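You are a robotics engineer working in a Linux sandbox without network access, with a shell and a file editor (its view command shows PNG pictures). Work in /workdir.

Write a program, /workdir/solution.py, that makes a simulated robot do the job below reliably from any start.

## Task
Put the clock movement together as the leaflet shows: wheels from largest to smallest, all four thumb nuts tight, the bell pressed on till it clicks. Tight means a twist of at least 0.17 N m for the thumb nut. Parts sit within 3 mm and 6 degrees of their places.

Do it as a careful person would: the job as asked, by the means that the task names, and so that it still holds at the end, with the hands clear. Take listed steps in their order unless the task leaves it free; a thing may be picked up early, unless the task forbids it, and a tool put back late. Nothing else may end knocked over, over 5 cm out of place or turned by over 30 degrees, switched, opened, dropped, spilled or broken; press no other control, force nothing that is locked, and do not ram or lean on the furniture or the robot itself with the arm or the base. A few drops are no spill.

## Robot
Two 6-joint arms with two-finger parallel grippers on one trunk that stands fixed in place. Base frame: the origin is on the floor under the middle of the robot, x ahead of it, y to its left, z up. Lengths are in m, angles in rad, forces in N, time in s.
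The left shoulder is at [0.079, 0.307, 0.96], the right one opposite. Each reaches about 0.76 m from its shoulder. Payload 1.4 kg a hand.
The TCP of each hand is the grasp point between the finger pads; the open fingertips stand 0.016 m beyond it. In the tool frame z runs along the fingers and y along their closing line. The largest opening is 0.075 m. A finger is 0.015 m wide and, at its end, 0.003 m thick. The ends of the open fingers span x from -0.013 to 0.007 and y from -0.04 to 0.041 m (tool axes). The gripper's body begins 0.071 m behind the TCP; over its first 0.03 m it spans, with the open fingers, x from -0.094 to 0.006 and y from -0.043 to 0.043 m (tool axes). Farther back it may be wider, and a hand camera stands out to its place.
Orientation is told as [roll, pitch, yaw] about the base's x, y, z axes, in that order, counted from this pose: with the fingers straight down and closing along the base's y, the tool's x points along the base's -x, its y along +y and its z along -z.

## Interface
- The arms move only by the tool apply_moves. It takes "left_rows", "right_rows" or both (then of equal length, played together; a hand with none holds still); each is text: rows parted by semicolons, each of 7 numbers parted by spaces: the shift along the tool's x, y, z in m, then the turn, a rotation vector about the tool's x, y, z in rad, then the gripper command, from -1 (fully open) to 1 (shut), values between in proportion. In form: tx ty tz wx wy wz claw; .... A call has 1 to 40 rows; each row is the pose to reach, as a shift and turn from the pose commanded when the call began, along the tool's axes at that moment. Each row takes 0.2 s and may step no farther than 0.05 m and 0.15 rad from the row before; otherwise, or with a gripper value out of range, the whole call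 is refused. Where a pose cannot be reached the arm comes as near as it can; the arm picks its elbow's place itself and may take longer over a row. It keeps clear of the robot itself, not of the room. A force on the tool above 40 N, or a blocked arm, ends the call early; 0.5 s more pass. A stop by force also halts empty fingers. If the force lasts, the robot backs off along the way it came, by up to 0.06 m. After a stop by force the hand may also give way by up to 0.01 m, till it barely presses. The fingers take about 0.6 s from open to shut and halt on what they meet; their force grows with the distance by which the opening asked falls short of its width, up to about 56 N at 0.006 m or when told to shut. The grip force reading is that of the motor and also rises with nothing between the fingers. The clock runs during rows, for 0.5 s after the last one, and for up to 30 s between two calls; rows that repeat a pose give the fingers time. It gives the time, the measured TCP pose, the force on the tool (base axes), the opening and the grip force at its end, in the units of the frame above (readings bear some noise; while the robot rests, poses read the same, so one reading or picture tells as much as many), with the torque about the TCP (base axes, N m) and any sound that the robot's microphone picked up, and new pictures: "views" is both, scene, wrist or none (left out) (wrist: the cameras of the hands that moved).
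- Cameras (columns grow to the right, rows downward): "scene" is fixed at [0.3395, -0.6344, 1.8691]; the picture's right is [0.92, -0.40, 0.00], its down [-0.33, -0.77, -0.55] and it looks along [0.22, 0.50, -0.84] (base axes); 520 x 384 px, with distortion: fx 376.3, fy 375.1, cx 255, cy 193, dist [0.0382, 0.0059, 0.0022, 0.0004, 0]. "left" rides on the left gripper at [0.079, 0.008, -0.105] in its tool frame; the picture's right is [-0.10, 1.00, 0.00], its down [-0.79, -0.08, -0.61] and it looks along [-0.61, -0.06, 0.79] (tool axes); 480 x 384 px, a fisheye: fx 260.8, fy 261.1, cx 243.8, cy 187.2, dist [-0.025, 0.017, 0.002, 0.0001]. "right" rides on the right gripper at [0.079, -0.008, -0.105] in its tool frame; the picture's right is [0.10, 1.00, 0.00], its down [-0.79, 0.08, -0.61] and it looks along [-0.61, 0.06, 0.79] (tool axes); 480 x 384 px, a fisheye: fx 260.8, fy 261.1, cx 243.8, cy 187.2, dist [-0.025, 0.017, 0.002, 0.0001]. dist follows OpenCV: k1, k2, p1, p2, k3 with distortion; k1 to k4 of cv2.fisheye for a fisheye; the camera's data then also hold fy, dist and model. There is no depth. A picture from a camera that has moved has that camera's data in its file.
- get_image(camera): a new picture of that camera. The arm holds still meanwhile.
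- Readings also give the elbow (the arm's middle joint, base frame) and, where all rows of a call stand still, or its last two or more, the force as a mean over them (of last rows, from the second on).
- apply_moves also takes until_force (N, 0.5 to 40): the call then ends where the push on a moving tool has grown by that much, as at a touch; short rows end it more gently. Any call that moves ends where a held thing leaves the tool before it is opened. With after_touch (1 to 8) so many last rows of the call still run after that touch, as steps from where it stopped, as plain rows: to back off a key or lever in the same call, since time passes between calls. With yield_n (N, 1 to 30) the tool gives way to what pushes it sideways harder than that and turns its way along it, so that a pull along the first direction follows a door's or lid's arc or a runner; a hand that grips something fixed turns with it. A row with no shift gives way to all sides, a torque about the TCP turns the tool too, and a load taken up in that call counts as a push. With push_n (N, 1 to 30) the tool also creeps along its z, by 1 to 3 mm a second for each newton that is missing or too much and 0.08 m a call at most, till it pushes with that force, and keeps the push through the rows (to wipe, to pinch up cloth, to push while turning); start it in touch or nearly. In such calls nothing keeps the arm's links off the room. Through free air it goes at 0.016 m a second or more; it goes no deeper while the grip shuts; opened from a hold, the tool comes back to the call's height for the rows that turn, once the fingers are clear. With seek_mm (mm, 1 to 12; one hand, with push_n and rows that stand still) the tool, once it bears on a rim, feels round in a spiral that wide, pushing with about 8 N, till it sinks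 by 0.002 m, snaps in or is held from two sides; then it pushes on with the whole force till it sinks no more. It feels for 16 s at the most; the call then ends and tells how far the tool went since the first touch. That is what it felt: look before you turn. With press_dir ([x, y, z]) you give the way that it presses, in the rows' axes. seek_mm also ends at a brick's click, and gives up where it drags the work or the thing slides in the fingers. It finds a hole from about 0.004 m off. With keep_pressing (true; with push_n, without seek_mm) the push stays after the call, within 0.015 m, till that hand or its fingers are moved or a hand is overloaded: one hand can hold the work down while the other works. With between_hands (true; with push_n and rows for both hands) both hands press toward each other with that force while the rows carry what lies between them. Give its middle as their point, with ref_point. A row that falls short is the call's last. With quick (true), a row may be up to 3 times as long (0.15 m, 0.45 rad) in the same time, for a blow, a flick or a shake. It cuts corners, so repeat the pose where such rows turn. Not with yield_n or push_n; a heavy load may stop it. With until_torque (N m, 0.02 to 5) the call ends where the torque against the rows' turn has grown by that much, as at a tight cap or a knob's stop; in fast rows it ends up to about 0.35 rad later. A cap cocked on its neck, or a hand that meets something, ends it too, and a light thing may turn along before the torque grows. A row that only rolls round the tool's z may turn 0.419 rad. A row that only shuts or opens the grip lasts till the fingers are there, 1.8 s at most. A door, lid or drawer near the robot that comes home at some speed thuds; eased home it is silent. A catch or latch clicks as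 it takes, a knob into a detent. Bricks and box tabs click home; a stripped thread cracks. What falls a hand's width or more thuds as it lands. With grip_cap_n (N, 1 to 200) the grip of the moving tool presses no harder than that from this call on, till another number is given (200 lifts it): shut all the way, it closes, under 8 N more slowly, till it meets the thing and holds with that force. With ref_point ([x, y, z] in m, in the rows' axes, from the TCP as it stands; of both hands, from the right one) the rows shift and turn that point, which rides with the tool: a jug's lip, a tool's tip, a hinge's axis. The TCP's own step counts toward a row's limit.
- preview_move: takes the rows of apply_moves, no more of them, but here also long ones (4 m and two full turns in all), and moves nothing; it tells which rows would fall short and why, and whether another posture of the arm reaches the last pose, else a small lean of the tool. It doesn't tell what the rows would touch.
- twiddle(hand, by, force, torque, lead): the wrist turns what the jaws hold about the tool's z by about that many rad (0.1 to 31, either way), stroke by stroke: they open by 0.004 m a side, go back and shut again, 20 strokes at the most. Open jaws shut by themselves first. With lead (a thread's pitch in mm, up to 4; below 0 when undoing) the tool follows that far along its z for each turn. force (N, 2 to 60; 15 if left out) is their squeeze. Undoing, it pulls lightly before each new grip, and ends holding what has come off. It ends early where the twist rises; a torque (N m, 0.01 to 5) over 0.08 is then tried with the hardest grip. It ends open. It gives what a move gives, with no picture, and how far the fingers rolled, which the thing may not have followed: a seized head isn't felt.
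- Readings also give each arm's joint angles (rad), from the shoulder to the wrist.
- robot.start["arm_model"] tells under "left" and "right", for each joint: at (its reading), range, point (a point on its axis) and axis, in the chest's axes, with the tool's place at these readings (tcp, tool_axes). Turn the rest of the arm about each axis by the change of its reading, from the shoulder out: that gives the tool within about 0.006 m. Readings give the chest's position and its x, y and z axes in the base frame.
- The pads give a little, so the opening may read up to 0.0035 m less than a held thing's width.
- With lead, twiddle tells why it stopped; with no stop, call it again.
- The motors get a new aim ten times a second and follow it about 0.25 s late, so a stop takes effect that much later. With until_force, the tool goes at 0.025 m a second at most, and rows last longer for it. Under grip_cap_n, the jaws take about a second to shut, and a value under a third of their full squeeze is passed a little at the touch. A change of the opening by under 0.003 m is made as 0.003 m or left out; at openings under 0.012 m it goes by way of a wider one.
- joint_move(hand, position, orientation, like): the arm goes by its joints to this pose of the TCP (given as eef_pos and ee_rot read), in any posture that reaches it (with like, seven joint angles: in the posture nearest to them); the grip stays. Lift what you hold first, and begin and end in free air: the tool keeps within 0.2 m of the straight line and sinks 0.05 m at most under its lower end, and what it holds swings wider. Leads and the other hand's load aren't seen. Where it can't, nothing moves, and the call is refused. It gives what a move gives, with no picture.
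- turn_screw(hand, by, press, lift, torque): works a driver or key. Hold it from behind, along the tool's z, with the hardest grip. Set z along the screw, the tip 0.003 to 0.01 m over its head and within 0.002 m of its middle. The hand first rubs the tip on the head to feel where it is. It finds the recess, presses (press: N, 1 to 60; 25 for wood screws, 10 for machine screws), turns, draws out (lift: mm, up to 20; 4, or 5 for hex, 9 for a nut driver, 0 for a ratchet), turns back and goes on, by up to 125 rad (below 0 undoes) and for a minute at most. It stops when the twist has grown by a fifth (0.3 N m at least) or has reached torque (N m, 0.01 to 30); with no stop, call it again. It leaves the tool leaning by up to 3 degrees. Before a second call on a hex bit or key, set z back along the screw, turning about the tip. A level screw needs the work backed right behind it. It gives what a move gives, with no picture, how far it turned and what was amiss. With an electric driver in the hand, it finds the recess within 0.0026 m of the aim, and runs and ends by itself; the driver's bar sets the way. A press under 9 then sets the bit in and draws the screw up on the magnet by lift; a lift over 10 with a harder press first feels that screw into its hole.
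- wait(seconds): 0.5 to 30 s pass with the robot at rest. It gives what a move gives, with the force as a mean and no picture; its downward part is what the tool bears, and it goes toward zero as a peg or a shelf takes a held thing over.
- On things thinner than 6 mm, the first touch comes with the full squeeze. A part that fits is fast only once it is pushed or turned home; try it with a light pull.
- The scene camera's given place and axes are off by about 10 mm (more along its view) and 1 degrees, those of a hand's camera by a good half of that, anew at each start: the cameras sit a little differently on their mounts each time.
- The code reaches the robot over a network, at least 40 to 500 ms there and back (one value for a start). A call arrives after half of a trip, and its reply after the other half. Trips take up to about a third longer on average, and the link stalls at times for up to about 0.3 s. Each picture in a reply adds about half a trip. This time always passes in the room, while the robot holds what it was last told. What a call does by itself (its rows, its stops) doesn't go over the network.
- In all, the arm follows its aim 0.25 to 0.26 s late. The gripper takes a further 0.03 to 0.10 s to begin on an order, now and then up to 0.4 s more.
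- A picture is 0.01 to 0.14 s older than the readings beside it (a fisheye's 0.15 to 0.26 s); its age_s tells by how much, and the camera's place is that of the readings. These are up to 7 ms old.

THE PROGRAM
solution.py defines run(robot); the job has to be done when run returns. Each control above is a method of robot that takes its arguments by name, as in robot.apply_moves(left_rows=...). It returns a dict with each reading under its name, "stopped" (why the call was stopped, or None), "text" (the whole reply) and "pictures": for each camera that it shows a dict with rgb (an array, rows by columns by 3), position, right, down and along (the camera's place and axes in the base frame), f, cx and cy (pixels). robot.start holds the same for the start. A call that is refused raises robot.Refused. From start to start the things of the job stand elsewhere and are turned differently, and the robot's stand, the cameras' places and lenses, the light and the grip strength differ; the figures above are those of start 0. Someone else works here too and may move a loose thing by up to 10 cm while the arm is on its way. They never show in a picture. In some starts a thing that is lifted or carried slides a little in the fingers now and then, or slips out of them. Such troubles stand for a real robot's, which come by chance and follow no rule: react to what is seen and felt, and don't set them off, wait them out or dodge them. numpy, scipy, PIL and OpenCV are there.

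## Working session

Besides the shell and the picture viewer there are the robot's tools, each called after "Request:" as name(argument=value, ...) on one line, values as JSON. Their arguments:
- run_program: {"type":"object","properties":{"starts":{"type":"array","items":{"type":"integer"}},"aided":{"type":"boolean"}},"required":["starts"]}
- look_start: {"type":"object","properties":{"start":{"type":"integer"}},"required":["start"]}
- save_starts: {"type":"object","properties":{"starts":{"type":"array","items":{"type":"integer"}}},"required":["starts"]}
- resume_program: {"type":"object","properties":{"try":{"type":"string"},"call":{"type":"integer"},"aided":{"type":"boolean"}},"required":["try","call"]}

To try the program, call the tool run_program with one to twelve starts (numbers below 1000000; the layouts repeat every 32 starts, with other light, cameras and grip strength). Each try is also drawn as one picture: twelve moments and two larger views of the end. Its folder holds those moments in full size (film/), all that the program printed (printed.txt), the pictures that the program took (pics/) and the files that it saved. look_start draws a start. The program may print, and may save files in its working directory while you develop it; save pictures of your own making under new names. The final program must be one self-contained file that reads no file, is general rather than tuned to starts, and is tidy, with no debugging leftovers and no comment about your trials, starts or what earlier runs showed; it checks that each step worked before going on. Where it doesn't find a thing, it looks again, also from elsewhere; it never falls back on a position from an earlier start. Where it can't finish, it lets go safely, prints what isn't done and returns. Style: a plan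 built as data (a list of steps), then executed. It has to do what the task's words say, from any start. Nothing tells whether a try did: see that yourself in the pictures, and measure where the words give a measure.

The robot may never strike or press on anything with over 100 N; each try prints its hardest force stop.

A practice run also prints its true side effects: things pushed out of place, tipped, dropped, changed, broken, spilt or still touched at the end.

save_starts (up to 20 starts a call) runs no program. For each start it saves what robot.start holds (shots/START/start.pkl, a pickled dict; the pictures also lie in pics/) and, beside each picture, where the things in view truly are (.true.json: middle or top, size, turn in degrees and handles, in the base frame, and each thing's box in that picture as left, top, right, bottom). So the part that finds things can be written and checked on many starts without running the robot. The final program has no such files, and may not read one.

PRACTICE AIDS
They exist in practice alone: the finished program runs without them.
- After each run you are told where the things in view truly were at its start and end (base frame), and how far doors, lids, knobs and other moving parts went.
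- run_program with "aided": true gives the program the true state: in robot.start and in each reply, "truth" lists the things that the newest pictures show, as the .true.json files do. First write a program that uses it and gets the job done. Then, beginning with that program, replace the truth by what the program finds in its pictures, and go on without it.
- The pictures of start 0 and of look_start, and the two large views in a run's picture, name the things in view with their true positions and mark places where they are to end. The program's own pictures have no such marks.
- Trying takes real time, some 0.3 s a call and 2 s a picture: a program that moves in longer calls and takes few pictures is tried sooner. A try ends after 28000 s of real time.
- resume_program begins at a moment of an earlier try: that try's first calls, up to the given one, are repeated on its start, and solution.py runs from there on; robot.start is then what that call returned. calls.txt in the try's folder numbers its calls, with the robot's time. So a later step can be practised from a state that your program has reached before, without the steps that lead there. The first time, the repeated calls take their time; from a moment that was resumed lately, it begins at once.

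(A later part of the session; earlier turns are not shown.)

Request:
run_program(starts=[25,12], aided=true)

```text
start 25: the program ran to its end; ended at 434 s after 166 calls; force stops 0; side effects: movement escape is still touched; picture: runs/010_start25/film.png
truly, at the start (base frame, m): clock back plate middle [0.433, 0.112, 0.803], turned 7.0 degrees; spring barrel middle [0.395, 0.36, 0.788], turned -86.0 degrees; large wheel middle [0.39, 0.437, 0.788], turned -86.0 degrees; middle wheel middle [0.4, 0.287, 0.788], turned -86.0 degrees; small wheel middle [0.403, 0.224, 0.788], turned -86.0 degrees; blued pillar middle [0.324, 0.413, 0.789], turned -86.0 degrees; blued pillar middle [0.327, 0.357, 0.789], turned -86.0 degrees; blued pillar middle [0.331, 0.301, 0.789], turned -86.0 degrees; blued pillar middle [0.334, 0.245, 0.789], turned -86.0 degrees; clock front plate middle [0.372, -0.146, 0.786], turned -91.0 degrees; thumb nut middle [0.559, -0.081, 0.767], turned -35.0 degrees; thumb nut middle [0.459, 0.006, 0.767], turned 78.0 degrees; thumb nut middle [0.463, -0.102, 0.767], turned -59.0 degrees; thumb nut middle [0.512, -0.024, 0.767], turned 75.0 degrees; copper bell middle [0.494, -0.29, 0.774], turned -155.0 degrees; green baize board middle [0.367, 0.33, 0.772], turned -86.0 degrees
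truly, at the end (base frame, m): clock back plate middle [0.433, 0.112, 0.803], turned 7.0 degrees; spring barrel middle [0.397, 0.106, 0.811], turned -132.0 degrees; large wheel middle [0.39, 0.437, 0.788], turned -86.0 degrees; middle wheel middle [0.399, 0.287, 0.788], turned -86.0 degrees; small wheel middle [0.474, 0.121, 0.855], turned -93.0 degrees; blued pillar middle [0.323, 0.413, 0.789], turned -86.0 degrees; blued pillar middle [0.327, 0.357, 0.789], turned -86.0 degrees; blued pillar middle [0.33, 0.301, 0.789], turned -86.0 degrees; blued pillar middle [0.334, 0.245, 0.789], turned -86.0 degrees; clock front plate middle [0.372, -0.146, 0.786], turned -91.0 degrees; thumb nut middle [0.559, -0.081, 0.767], turned -35.0 degrees; thumb nut middle [0.459, 0.006, 0.767], turned 78.0 degrees; thumb nut middle [0.463, -0.102, 0.767], turned -59.0 degrees; thumb nut middle [0.512, -0.024, 0.767], turned 75.0 degrees; copper bell middle [0.494, -0.29, 0.774], turned -155.0 degrees; sewing drawer number seven middle [0.698, 0.199, 0.93], slid to 0.0 (shut 0.0, open 0.133)
truly, parts that move: sewing drawer number two slides from 0 (shut) to 133 (open) mm: 0 at the start, 0 to 0 on the way, 0 at the end; sewing drawer number seven slides from 0 (shut) to 133 (open) mm: 0 at the start, 0 to 0 on the way, 0 at the end

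start 12: the program ran to its end; ended at 636 s after 237 calls; force stops 0; side effects: none; picture: runs/010_start12/film.png
truly, at the start (base frame, m): clock back plate middle [0.405, 0.088, 0.803], turned 90.0 degrees; spring barrel middle [0.433, 0.352, 0.788], turned -111.0 degrees; large wheel middle [0.46, 0.424, 0.788], turned -111.0 degrees; middle wheel middle [0.407, 0.283, 0.788], turned -111.0 degrees; small wheel middle [0.385, 0.224, 0.788], turned -111.0 degrees; blued pillar middle [0.39, 0.429, 0.789], turned -111.0 degrees; blued pillar middle [0.37, 0.376, 0.789], turned -111.0 degrees; blued pillar middle [0.35, 0.324, 0.789], turned -111.0 degrees; blued pillar middle [0.33, 0.272, 0.789], turned -111.0 degrees; clock front plate middle [0.473, -0.144, 0.776], turned -180.0 degrees; thumb nut middle [0.425, -0.231, 0.767], turned -41.0 degrees; thumb nut middle [0.514, 0.009, 0.767], turned -70.0 degrees; thumb nut middle [0.31, -0.31, 0.767], turned 2.0 degrees; thumb nut middle [0.416, -0.393, 0.767], turned 69.0 degrees; copper bell middle [0.343, -0.226, 0.774], turned -101.0 degrees; plate rest middle [0.338, -0.105, 0.765], turned -90.0 degrees
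truly, at the end (base frame, m): clock back plate middle [0.405, 0.088, 0.803], turned 90.0 degrees; spring barrel middle [0.407, 0.052, 0.811], turned -150.0 degrees; large wheel middle [0.46, 0.423, 0.788], turned -111.0 degrees; middle wheel middle [0.406, 0.283, 0.788], turned -111.0 degrees; small wheel middle [0.426, 0.124, 0.803], turned -118.0 degrees; blued pillar middle [0.366, 0.148, 0.812], turned -158.0 degrees; blued pillar middle [0.349, 0.324, 0.789], turned -111.0 degrees; blued pillar middle [0.329, 0.272, 0.789], turned -111.0 degrees; clock front plate middle [0.473, -0.144, 0.776], turned -180.0 degrees; thumb nut middle [0.425, -0.231, 0.767], turned -41.0 degrees; thumb nut middle [0.514, 0.009, 0.767], turned -70.0 degrees; thumb nut middle [0.31, -0.31, 0.767], turned 2.0 degrees; thumb nut middle [0.416, -0.393, 0.767], turned 69.0 degrees; copper bell middle [0.343, -0.226, 0.774], turned -101.0 degrees; green baize board middle [0.394, 0.336, 0.772], turned -111.0 degrees; plate rest middle [0.338, -0.105, 0.765], turned -90.0 degrees
truly, parts that move: sewing drawer number eight slides from 0 (shut) to 133 (open) mm: 0 at the start, 0 to 0 on the way, 0 at the end
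```

```bash
cd /workdir/runs; for d in 010_*; do echo $d; grep -h 'TRIAL\|SEAT\|SLIP\|====\|seated' $d/log.txt | sed 's/TRIAL //; s/  */ /g' | cut -c1-190; done
```

```text
010_start12
===== spring barrel 12.0
spring [0. 0.] [ 1.32 -0.67 12.21] [ 1.04 -1.26 3.76] [ 0.53 0.37 -3.41] r 1.6 IN [0.5, -0.5, -0.8] (0, [0.817, 0.857]) [-0.85 -0.24]
spring [0.67 0.22] [-0.72 0.19 14.63] [6.11 0.54 7.83] [4.81 0.5 4.83] r 6.1 out [0.2, 0.5, 5.8] (1, [0.825, 0.865]) [-1.21 0.18]
spring [0.04 1.2 ] [-0.66 1.43 13.99] [4.42 0.49 6.13] [5.13 0.52 4.79] r 4.4 out [1.7, -0.4, 6.0] (1, [0.824, 0.866]) [-1.08 0.47]
spring [1.53 0.48] [ 1.6 -0.16 15.2 ] [5.82 0.08 5.19] [5.85 0.15 4.6 ] r 5.8 out [0.9, -0.9, 6.8] (1, [0.824, 0.866]) [-1.19 0.61]
spring [-1.7 1.05] [-0.06 0.03 12.43] [ 0.42 -0.08 -1.56] [ 1.03 0.08 -4.23] r 0.4 IN [0.2, -1.2, -1.3] (2, [0.815, 0.857]) [-0.85 0.54]
spring [-2.47 -0.36] [-2.97 0.04 14.23] [-0.01 -0.07 4.7 ] [ 0.53 0.05 -2.98] r 0.1 out [0.3, 0.4, -0.3] (2, [0.817, 0.859]) [-1.03 0.68]
spring [ 2.69 -1.32] [ 2.98 -3.1 18.35] [ 5.34 -3.6 4.73] [ 5.4 -3.65 4.65] r 6.4 out [-1.3, -0.7, 7.0] (2, [0.824, 0.866]) [-0.79 0.54]
spring [-3.49 -0.2 ] [-5.79 -0.67 8.85] [ 0.63 -0.48 1.54] [ 0.4 -0.06 -5.01] r 0.8 IN [0.6, 1.0, -0.9] (2, [0.815, 0.857]) [-1.05 0.63]
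spring [0. 0.] [-0.19 -0.39 15.85] [ 4.05 -0.45 5.81] [ 3.74 -0.44 4.85] r 4.1 out [0.2, -0.4, 6.0] (2, [0.824, 0.866]) [-0.72 0.46]
spring [0.49 0.5 ] [-0.57 -0.36 12.98] [5.47 0.44 6.72] [4.82 0.61 4.49] r 5.5 out [-1.1, 1.0, 5.9] (2, [0.824, 0.866]) [-0.89 0.67]
spring [ 0.72 -0.96] [ 1.96 -0.55 15.03] [ 3.55 -0.24 5.23] [ 3.32 -0.14 4.68] r 3.6 out [0.3, -0.1, 7.0] (2, [0.824, 0.866]) [-0.86 0.49]
spring [-1.04 -1.22] [-1.28 -1.94 14.3 ] [ 1.64 -2. 4.19] [ 0.89 -0.15 -5.66] r 2.6 IN [0.7, -0.4, -0.9] (1, [0.814, 0.856]) [-0.71 0.1 ]
spring [-1.81 0.86] [-2.83 -0.02 11.52] [ 2.04 -1.04 6.12] [ 1.07 0.38 -2.95] r 2.3 out [0.0, 0.3, 0.3] (2, [0.817, 0.859]) [-0.86 0.57]
spring [ 1.91 -1.62] [ 2.72 -1.94 17.95] [ 4.85 -0.61 4.81] [ 4.91 -0.53 4.58] r 4.9 out [0.9, -0.8, 7.8] (2, [0.824, 0.866]) [-0.91 0.75]
spring [-2.46 1.72] [-4.67 0.06 11.01] [ 1.68 -1.3 5.64] [ 0.73 0.49 -3.01] r 2.1 IN [-1.0, -0.9, -0.6] (2, [0.816, 0.858]) [-0.63 0.58]
spring [-3.31 -1.15] [-3.58 -1.03 12.66] [ 1.28 -0.11 5.98] [ 1.08 0.02 -1.77] r 1.3 out [-0.5, -0.4, -0.4] (2, [0.818, 0.86]) [-0.76 0.57]
seated 82 err [ 0.43 -0.89 1.98] [-0.14 -0.67 -0.23] F [-0.1, -0.1, 1.2] M [0.08, -0.01, 0.02] open 0.0127 50.1 
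SEAT [([0.408, 0.052, 0.811], -150.0, 1, [0.79, 0.832])] [([0.405, 0.088, 0.803], 90.0, 0, [0.76, 0.847])]
===== small wheel 12.0
small [0. 0.] [ 1.83 -0.76 17.38] [ 2.67 -0.98 0.86] [ 2.12 -0.51 -9.06] r 2.8 IN [-0.3, -1.0, -0.2] (2, [0.811, 0.852]) [-0.42 0.19]
small [-0.69 0.09] [-2.49 -0.8 10.82] [ 2.72 -1. 4.07] [ 2.48 -0.83 -5.75] r 2.9 IN [0.2, -0.3, 0.8] (2, [0.814, 0.855]) [-0.76 0.58]
small [-0.22 1.18] [-0.51 1.34 14.38] [3.23 1.84 5.18] [4.07 1.52 5.69] r 3.7 out [0.4, -0.3, 8.2] (2, [0.825, 0.866]) [-1.22 0.72]
small [-0.84 1.36] [-1.5 1.7 14.6] [3.16 1.71 6. ] [3.1 1.64 6.26] r 3.6 out [-0.1, 0.6, 10.2] (2, [0.825, 0.866]) [-1.14 0.91]
small [ 0.92 -1.78] [ 1.45 -1.42 15.05] [ 2.27 -2.23 5.01] [ 2.66 -2.71 4.59] r 3.2 out [-1.8, 0.8, 9.0] (2, [0.824, 0.866]) [-0.92 0.89]
small [-1.54 1.97] [-0.89 2.2 13.42] [ 0.71 -0.96 5.81] [0.27 0.88 6.36] r 1.2 out [1.1, -0.7, 10.5] (2, [0.824, 0.866]) [-0.45 0.52]
small [-2.78 -1.12] [-3.46 -1.98 12.04] [-1.06 -1.61 2.75] [-1.13 -1.65 -5.93] r 1.9 IN [-0.8, -0.4, 1.1] (3, [0.812, 0.854]) [-0.59 0.26]
small [3.29 1.2 ] [ 4.35 1.29 16.96] [7.31 1.03 0.9 ] [ 7.28 1.28 -7.44] r 7.4 IN [-0.4, -0.9, 0.8] (3, [0.811, 0.853]) [-0.89 0.38]
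small [0. 0.] [-0.33 -0.26 10.19] [-0.48 -3.73 1.54] [-0.45 -3.84 -5.75] r 3.8 IN [-0.9, 1.8, 2.3] (5, [0.811, 0.855]) [-0.97 1.69]
small [ 0.22 -0.67] [-1.2 -1.38 14.37] [ 4.72 -2.34 7.21] [ 4.86 -2.14 7.52] r 5.3 out [-0.7, -0.2, 9.2] (6, [0.823, 0.867]) [-1.77 1.15]
small [-0.89 -0.8 ] [-0.92 -1.33 15.41] [ 3.32 -1.1 7.96] [ 3.36 -1.12 8.12] r 3.5 out [-2.2, 0.7, 7.7] (7, [0.823, 0.867]) [-1.5 0.8]
small [-0.96 1.28] [-0.38 2.49 15.31] [5.61 1.9 2.65] [ 5.44 2.06 -7.17] r 5.9 IN [-0.4, -0.3, 0.6] (7, [0.808, 0.852]) [-1.09 0.35]
small [0.17 1.99] [ 0.77 1.31 11.82] [0.25 2.24 8.5 ] [0.29 2.6 8.53] r 2.3 out [0.9, -0.1, 9.8] (7, [0.823, 0.868]) [-0.58 0.57]
small [2.4 0.7] [ 3.94 1.19 17.42] [6.6 0.46 2.04] [ 6.23 1.26 -7.31] r 6.6 IN [0.5, 0.5, 0.8] (7, [0.807, 0.852]) [-0.96 0.37]
small [-2.52 -1.63] [-4.26 -0.78 10.71] [-0.76 -1.95 8.75] [-0.71 -2.19 8.81] r 2.1 out [0.6, -1.3, 11.9] (8, [0.823, 0.868]) [-1.13 0.15]
small [1.26 3.27] [ 0.57 1.73 15.53] [5.43 2.09 2.37] [ 5.55 1.69 -7.19] r 5.8 IN [1.6, -0.3, -0.6] (7, [0.807, 0.851]) [-0.77 0.75]
seated 160 err [ 4.65 -2.15 14.27] [-0.22 -1.32 0.11] F [1.5, -2.0, 11.4] M [0.09, 0.14, 0.03] open 0.0119 50.4 
SEAT [([0.426, 0.124, 0.803], -118.0, 74, [0.784, 0.822])] [([0.405, 0.088, 0.803], 90.0, 0, [0.76, 0.847])]
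===== blued pillar 12.0
blued [0. 0.] [-1.7 -0.6 12.25] [ 2.39 -1.99 1.34] [3.43 0.72 0.96] r 3.1 out [0.1, 0.0, 9.3] (4, [0.847, 0.89]) [-0.8 0.57]
blued [ 0.41 -0.57] [ 0.11 -0.42 14.05] [ 3.31 -0.5 1.94] [4.78 2.98 5.4 ] r 3.3 out [-0.1, -1.1, 7.9] (4, [0.847, 0.89]) [-0.93 0.1 ]
blued [-0.47 -1.11] [ 0.63 -0.66 15.42] [2.11 0.87 1.4 ] [ 1.92 0.98 -9.9 ] r 2.3 IN [-0.5, 0.7, 0.3] (3, [0.832, 0.875]) [-0.61 -0.01]
blued [ 1.6 -0.1] [ 1.49 -0.98 13.23] [ 4.97 -2.17 6.02] [ 5.5 -2.28 5.8 ] r 5.4 out [-0.7, 0.3, 12.2] (4, [0.847, 0.89]) [-1.04 0.38]
blued [1.51 1.31] [ 0.94 1.74 13.72] [4.01 3.13 5.65] [4.59 3.33 5.4 ] r 5.1 out [0.8, 0.1, 11.8] (4, [0.847, 0.89]) [-0.92 0.3 ]
blued [-2. -1.49] [-1.95 -1.26 13.39] [ 0.56 -2.15 5.18] [ 0.47 -2.23 5.44] r 2.2 out [-0.7, -0.4, 10.7] (4, [0.846, 0.889]) [-1.24 0.86]
blued [-2.94 -0.61] [-3.35 -1.58 14.88] [-0.28 -1.25 5.74] [ 0.08 -1.33 5.66] r 1.3 out [-1.6, 0.8, 11.4] (3, [0.846, 0.889]) [-0.33 0.54]
blued [2.3 2.64] [ 1.72 2.41 14.77] [4.82 3.02 6.07] [5.85 2.47 5.93] r 5.7 out [0.1, 0.6, 12.2] (2, [0.847, 0.889]) [-0.84 0.06]
blued [0. 0.] [ 0.23 1.08 12.1 ] [3.16 1.7 2.37] [ 1.31 -0.21 -6.13] r 3.6 IN [0.0, 0.0, 0.4] (2, [0.835, 0.877]) [1.32 0.36]
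blued [ 0.63 -0.31] [-0.49 -0.83 15.38] [ 3.52 -1.82 6.37] [ 3.95 -2.03 6.23] r 4.0 out [-1.2, -0.3, 12.6] (4, [0.847, 0.89]) [-0.87 0.54]
blued [-0.6 -1.04] [ 0.15 -1.04 13.64] [ 1.66 -0.08 1.26] [ 2.04 -0.31 -7.54] r 1.7 IN [0.3, -0.2, 0.7] (4, [0.833, 0.876]) [-1.08 -0.22]
blued [-0.8 1.38] [-0.92 0.87 13.89] [1.54 1.69 3.55] [ 1.82 0.31 -8.01] r 2.3 IN [0.4, -0.8, 1.1] (3, [0.832, 0.875]) [-0.8 0.15]
blued [ 1.71 -1.04] [ 0.23 0.1 14.09] [4.76 0.58 6.27] [4.81 1.23 6.3 ] r 4.8 out [-0.6, 1.8, 12.9] (4, [0.847, 0.89]) [-0.82 0.56]
blued [-2.17 -1.24] [-2.31 -1.63 14.23] [-0.01 -3.38 6.09] [ 0.21 -3.36 5.89] r 3.4 out [-0.6, 0.1, 12.7] (4, [0.846, 0.889]) [-0.97 0.03]
blued [-2.59 -1.52] [-3.39 -2.4 13.04] [-0.36 -1.94 6.02] [-0.06 -2.23 5.98] r 2.0 out [-1.9, 0.1, 11.7] (4, [0.846, 0.889]) [-0.79 0.32]
blued [ 1.62 -3.11] [ 0.63 -3.06 15.07] [ 5.5 -2.31 6.47] [ 5.96 -2.44 6.46] r 6.0 out [-1.1, 0.9, 11.5] (4, [0.847, 0.89]) [-1.32 0.66]
seated 235 err [ 2.48 -0.41 5.67] [-0.32 -0.76 -0.08] F [-1.9, 0.5, 9.4] M [0.08, 0.18, 0.01] open 0.0146 49.5 
SEAT [([0.366, 0.148, 0.812], -158.0, 0, [0.791, 0.833])] [([0.405, 0.088, 0.803], 90.0, 0, [0.76, 0.847])]
010_start25
===== spring barrel 12.0
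spring [0. 0.] [-2.79 -1.88 9.19] [ 4.58 -1.03 1.77] [ 5.06 -1.23 -2.1 ] r 4.7 out [-2.1, 0.2, 1.7] (1, [0.824, 0.866]) [-1.7 0.26]
spring [0.68 0.15] [ 3.72 1.04 15.06] [3.37 1.84 5.4 ] [ 4.76 1.43 -1.12] r 3.8 out [-1.0, 0.2, 2.2] (0, [0.825, 0.865]) [-4.2 3.13]
spring [0.17 1.19] [ 1.94 1.71 14.97] [1.87 1.89 4.57] [ 2.61 2.21 -0.27] r 2.7 out [1.4, -1.5, 4.4] (4, [0.823, 0.867]) [-0.97 0.78]
spring [1.57 0.32] [ 1.55 0.81 14.55] [ 4.95 -0.15 3.62] [ 2.57 -0.86 -2.23] r 5.0 out [-0.6, -1.0, 0.1] (4, [0.82, 0.865]) [-0.94 0.51]
spring [-1.58 1.22] [-0.4 0.49 11.74] [0.86 0.01 2.97] [ 2.31 -0.49 -2.32] r 0.9 out [0.1, -1.0, -0.3] (4, [0.821, 0.864]) [-1.25 0.75]
spring [-2.5 -0.1] [-2.46 0.13 14.01] [0.6 0.84 5.86] [0.45 1.12 0.51] r 1.0 out [-0.1, -0.7, 4.0] (5, [0.823, 0.867]) [-1.12 0.67]
spring [ 2.54 -1.59] [ 5.6 -0.99 19.02] [ 3.49 -0.78 1.08] [ 1.84 -0.92 -9.63] r 3.6 IN [-1.8, 1.8, -1.8] (6, [0.813, 0.858]) [-0.08 0.32]
spring [-3.5 0.16] [-4.65 0.1 9.6 ] [-1.79 -1.54 1.58] [-1.93 -1.52 0.44] r 2.4 out [1.5, -1.3, 5.8] (6, [0.823, 0.868]) [-0.29 -0.03]
spring [0. 0.] [-0.15 -0.58 14.49] [ 2.9 -0.22 5.08] [ 2.94 -0.63 -2.83] r 2.9 out [-1.0, -0.2, 0.8] (5, [0.82, 0.864]) [-0.7 0.77]
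spring [0.54 0.45] [ 2.13 0.34 13.06] [0.9 0.94 1.13] [ 2.44 -0.69 -3.03] r 1.3 IN [-0.3, -0.7, 1.1] (5, [0.82, 0.864]) [-0.62 0.94]
spring [ 0.62 -1.03] [ 0.42 -0.92 13.68] [2.51 0.3 4.9 ] [ 2.55 -0.68 -2.77] r 2.5 out [-0.2, -0.2, -0.3] (5, [0.82, 0.864]) [-0.76 0.71]
spring [-1.16 -1.11] [ 0.32 -0.6 14.26] [ 0.92 -1.27 5.32] [ 2.03 -1.22 -3.52] r 1.6 IN [0.8, -0.2, -0.3] (5, [0.819, 0.864]) [-0.96 0.64]
spring [-1.71 1.04] [-1.12 -0.31 13.66] [ 0.67 -1.07 4.02] [ 2.14 -0.93 -3.43] r 1.3 IN [0.2, -0.1, -0.9] (5, [0.82, 0.864]) [-1. 0.83]
spring [ 1.73 -1.81] [ 2.63 -0.95 17.92] [4.52 0.35 3.44] [ 2.45 -1.01 -6.39] r 4.5 IN [0.1, -0.7, 0.1] (5, [0.817, 0.861]) [-0.54 0.61]
spring [-2.27 1.96] [-1.72 1.76 9.86] [-1.27 0.63 0.17] [-1.42 0.74 0.14] r 1.4 out [2.7, -2.4, 4.8] (5, [0.823, 0.868]) [-0.5 0.36]
spring [-3.41 -0.8 ] [-5.12 -0.73 15.05] [1.1 0.44 6.06] [ 2.48 -0.26 -2.57] r 1.2 out [0.2, -0.1, -0.1] (4, [0.821, 0.865]) [-1.44 1.13]
seated 82 err [ 1.12 -2.01 10.58] [ 0.13 -0.96 0.09] F [-0.3, 0.7, 3.6] M [-0.12, 0.04, 0.0] open 0.0129 55.2 
SEAT [([0.397, 0.106, 0.811], -132.0, 0, [0.791, 0.831])] [([0.433, 0.112, 0.803], 7.0, 0, [0.76, 0.847])]
===== small wheel 12.0
small [0. 0.] [-2.5 0.18 7.76] [ 1. -0.13 6.79] [ 1.41 -0.38 6.25] r 1.0 out [2.9, -1.2, 7.7] (1, [0.825, 0.865]) [-0.92 0.66]
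small [-0.69 0.14] [ 1.62 -0.76 19.64] [ 1.82 -2.45 6.94] [-0.86 -1.97 9.72] r 3.1 out [-0.9, 0.0, 8.0] (1, [0.825, 0.865]) [-1.97 1.34]
small [-0.14 1.19] [-0.04 0.34 15.67] [1.78 1.07 9.69] [1.41 1.03 9.89] r 2.1 out [-0.1, -1.0, 9.1] (1, [0.825, 0.865]) [-1.21 0.71]
small [-0.74 1.42] [-1.94 2.88 12.29] [4.3 4.03 4.18] [ 4.7 3.45 -6.13] r 5.9 IN [0.3, -0.2, 0.2] (2, [0.809, 0.85]) [-1.49 0.6 ]
small [ 0.79 -1.84] [ 2.69 -2.17 17.13] [ 2.35 -3.02 10.01] [ 2.4 -3.17 9.77] r 3.8 out [2.9, -0.7, 12.0] (2, [0.824, 0.865]) [-1.06 0.4 ]
small [-1.4 2.07] [-2.16 1.01 11.35] [0.59 1.75 9.88] [0.55 1.71 9.9 ] r 1.8 out [2.7, -1.7, 9.0] (2, [0.824, 0.865]) [-1.21 0.45]
small [-2.86 -0.92] [-1.63 -1.22 16.34] [-0.97 -0.81 9.88] [-0.87 -0.81 9.66] r 1.3 out [0.9, -0.6, 10.3] (2, [0.824, 0.865]) [-0.98 0.59]
small [3.36 0.97] [ 1.96 0.86 11.75] [ 4.81 0.41 -1.63] [ 6.48 0.74 -6.22] r 4.8 IN [0.2, 0.0, 0.6] (2, [0.808, 0.849]) [-1.03 0.2 ]
small [0. 0.] [ 0.53 0.67 10.37] [ 0.5 1.53 10.07] [0.53 1.43 9.89] r 1.6 out [2.5, -1.2, 9.3] (2, [0.824, 0.866]) [-0.7 0.36]
small [ 0.17 -0.68] [ 0.7 -0.25 18.97] [ 2.63 -0.85 9.83] [ 2.67 -0.8 9.96] r 2.8 out [2.5, -0.6, 10.8] (1, [0.824, 0.865]) [-1.31 0.54]
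small [-0.95 -0.74] [ 0.08 -1.38 15.38] [ 1.69 -1.69 10.09] [ 1.74 -1.69 10.02] r 2.4 out [0.1, -0.8, 11.3] (1, [0.824, 0.865]) [-1.19 0.45]
small [-0.87 1.34] [-2.14 1.32 11.72] [1.58 2.16 9.94] [1.7 2.19 9.81] r 2.7 out [2.5, -1.6, 11.1] (2, [0.824, 0.866]) [-0.9 0.28]
small [0.31 1.98] [ 2.19 2.47 15.52] [ 0.93 1.85 10.16] [1.02 1.75 9.83] r 2.1 out [1.6, -0.3, 11.1] (2, [0.824, 0.866]) [-0.68 0.23]
small [2.44 0.53] [ 1.53 0.1 13.16] [ 4.72 -0.42 3.02] [ 4.6 -0.6 -6.95] r 4.7 IN [1.0, 0.1, 0.4] (2, [0.808, 0.849]) [-0.55 0.45]
small [-2.62 -1.45] [-4.06 -0.89 8.68] [-3.79 0.3 -0.67] [-3.98 0.39 -5.74] r 3.8 IN [1.6, -0.8, 0.7] (3, [0.808, 0.85]) [-0.23 -0.26]
small [1.48 3.17] [ 4.01 2.55 17.69] [4.84 0.88 6.13] [ 4.83 1.04 -3.6 ] r 4.9 IN [0.0, -0.4, 0.9] (2, [0.811, 0.852]) [-1.21 0.48]
```

```bash
cd /workdir; ls; wc -l src/* dev/*.py; cat src/10_math.py
```

```text
dev
pics
runs
shots
solution.py
src
start0
tmp
   122 src/10_math.py
   159 src/20_shapes.py
   153 src/30_vision.py
   138 src/40_belief.py
    48 src/45_sight.py
    96 src/50_arm.py
    41 dev/arm0.py
    24 dev/ba0.py
    21 dev/cam.py
   716 dev/core.py
     8 dev/crop.py
    11 dev/data.py
    29 dev/e1.py
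    21 dev/e2.py
    25 dev/e3.py
    34 dev/e4.py
    32 dev/e5.py
    30 dev/explib.py
    82 dev/fit0.py
    52 dev/kin.py
    19 dev/kin0.py
    11 dev/mont.py
    15 dev/plot.py
    13 dev/t1.py
    22 dev/t2.py
    25 dev/t3.py
    19 dev/t4.py
    26 dev/t5.py
    22 dev/t6.py
    11 dev/t7.py
    62 dev/t8.py
    18 dev/t9.py
    19 dev/u1.py
    10 dev/u2.py
    54 dev/u3.py
    21 dev/u4.py
     8 dev/u5.py
    14 dev/viz.py
    24 dev/x1.py
    25 dev/x2.py
    85 dev/xlib.py
  2365 total
"""Puts the clock movement together.

The hand cameras fit outline models of the parts to their pictures. One Kalman filter holds the places of the parts
together with the errors of the arms' joint readings, so every move is aimed at what was last seen.
"""
import math
from dataclasses import dataclass, field

import cv2
import numpy as np
from scipy.spatial.transform import Rotation

MM = 0.001
DEG = math.pi / 180
BENCH = 0.76
UP = np.array([0.0, 0.0, 1.0])


class Trouble(Exception):
    """A step did not work."""


# ---------------------------------------------------------------- poses (4 x 4 matrices)

def spin(vector):
    return cv2.Rodrigues(np.asarray(vector, float))[0]


def pose(place=(0, 0, 0), axes=None):
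    out = np.eye(4)
    out[:3, 3] = place
    if axes is not None:
        out[:3, :3] = axes
    return out


def upright(x, y, z, yaw=0.0):
    return pose((x, y, z), spin(UP * yaw))


def inverse(a):
    return pose(-a[:3, :3].T @ a[:3, 3], a[:3, :3].T)


def nudged(a, step):
    """The pose after a shift and a turn along its own axes."""
    return a @ pose(step[:3], spin(step[3:]))


def step_between(a, b):
    turn = a[:3, :3].T @ b[:3, :3]
    sine = np.array([turn[2, 1] - turn[1, 2], turn[0, 2] - turn[2, 0], turn[1, 0] - turn[0, 1]]) / 2
    small = np.trace(turn) > 2.9999
    return np.r_[a[:3, :3].T @ (b[:3, 3] - a[:3, 3]), sine if small else Rotation.from_matrix(turn).as_rotvec()]


def shifted(a, by):
    return pose(a[:3, 3] + by, a[:3, :3])


def carried(a, points):
    return points @ a[:3, :3].T + a[:3, 3]


def yaw_of(a):
    return math.atan2(a[1, 0], a[0, 0])


def wrapped(angle, period=2 * math.pi):
    return (angle + period / 2) % period - period / 2


def unit(vectors):
    return vectors / (np.linalg.norm(vectors, axis=-1, keepdims=True) + 1e-12)


def spread(flat, height, lean, yaw):
    """Standard deviations of a pose, given in mm and degrees."""
    return np.array([flat * MM, flat * MM, height * MM, lean * DEG, lean * DEG, yaw * DEG])


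# ---------------------------------------------------------------- the arms' kinematics

DOWN = np.diag([-1.0, 1.0, -1.0])
SHOULDER = {'left': np.array([0.06, 0.3, 0.96]), 'right': np.array([0.06, -0.3, 0.96])}
JOINT_AXES = np.array([[0, 0, 1], [0, 1, 0], [0, 1, 0], [0, 1, 0], [1, 0, 0], [0, 0, 1]], float)
LINKS = np.array([[0.02, 0, 0], [0, 0, 0.264], [-0.06, 0, 0.245], [0, 0, 0.074], [0, 0, 0], [0.044, 0, 0.1663]])
JOINT_LOW = np.array([-2.58, -1.536, 0.035, -1.536, -1.536, -2.059])
JOINT_HIGH = np.array([2.58, 2.059, 3.054, 1.536, 1.536, 2.059])


def tool_pose(side, joints):
    place, axes = SHOULDER[side], np.eye(3)
    for angle, axis, link in zip(joints, JOINT_AXES, LINKS):
        axes = axes @ spin(axis * angle)
        place = place + axes @ link
    return pose(place, axes)


def joints_for(side, tool):
    """The joint angles for a tool pose, and the length by which the arm could stretch farther."""
    axes = tool[:3, :3]
    wrist = tool[:3, 3] - axes @ LINKS[5] - SHOULDER[side]
    swing = math.atan2(wrist[1], wrist[0])
    local = spin(-UP * swing) @ axes
    pitch = math.atan2(local[0, 2], local[2, 2]) % (2 * math.pi)
    out = math.hypot(wrist[0], wrist[1]) - LINKS[0, 0] - LINKS[3, 2] * math.sin(pitch)
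    rise = wrist[2] - LINKS[3, 2] * math.cos(pitch)
    upper, fore, span = LINKS[1, 2], math.hypot(LINKS[2, 0], LINKS[2, 2]), math.hypot(out, rise)
    bend = math.acos(min(1, max(-1, (span ** 2 - upper ** 2 - fore ** 2) / (2 * upper * fore))))
    shoulder = math.atan2(out, rise) - math.atan2(fore * math.sin(bend), upper + fore * math.cos(bend))
    elbow = bend + math.atan2(-LINKS[2, 0], LINKS[2, 2])
    joints = [swing, shoulder, elbow, pitch - shoulder - elbow, -math.asin(min(1, max(-1, local[1, 2]))),
              math.atan2(local[1, 0], local[1, 1])]
    return np.array(joints), upper + fore - span


def hand_pose(place, heading, tilt):
    """The tool at a place, its fingers closing level and leaning from straight down toward the heading."""
    return pose(place, spin(UP * heading) @ spin((0, -tilt, 0)) @ DOWN)
```

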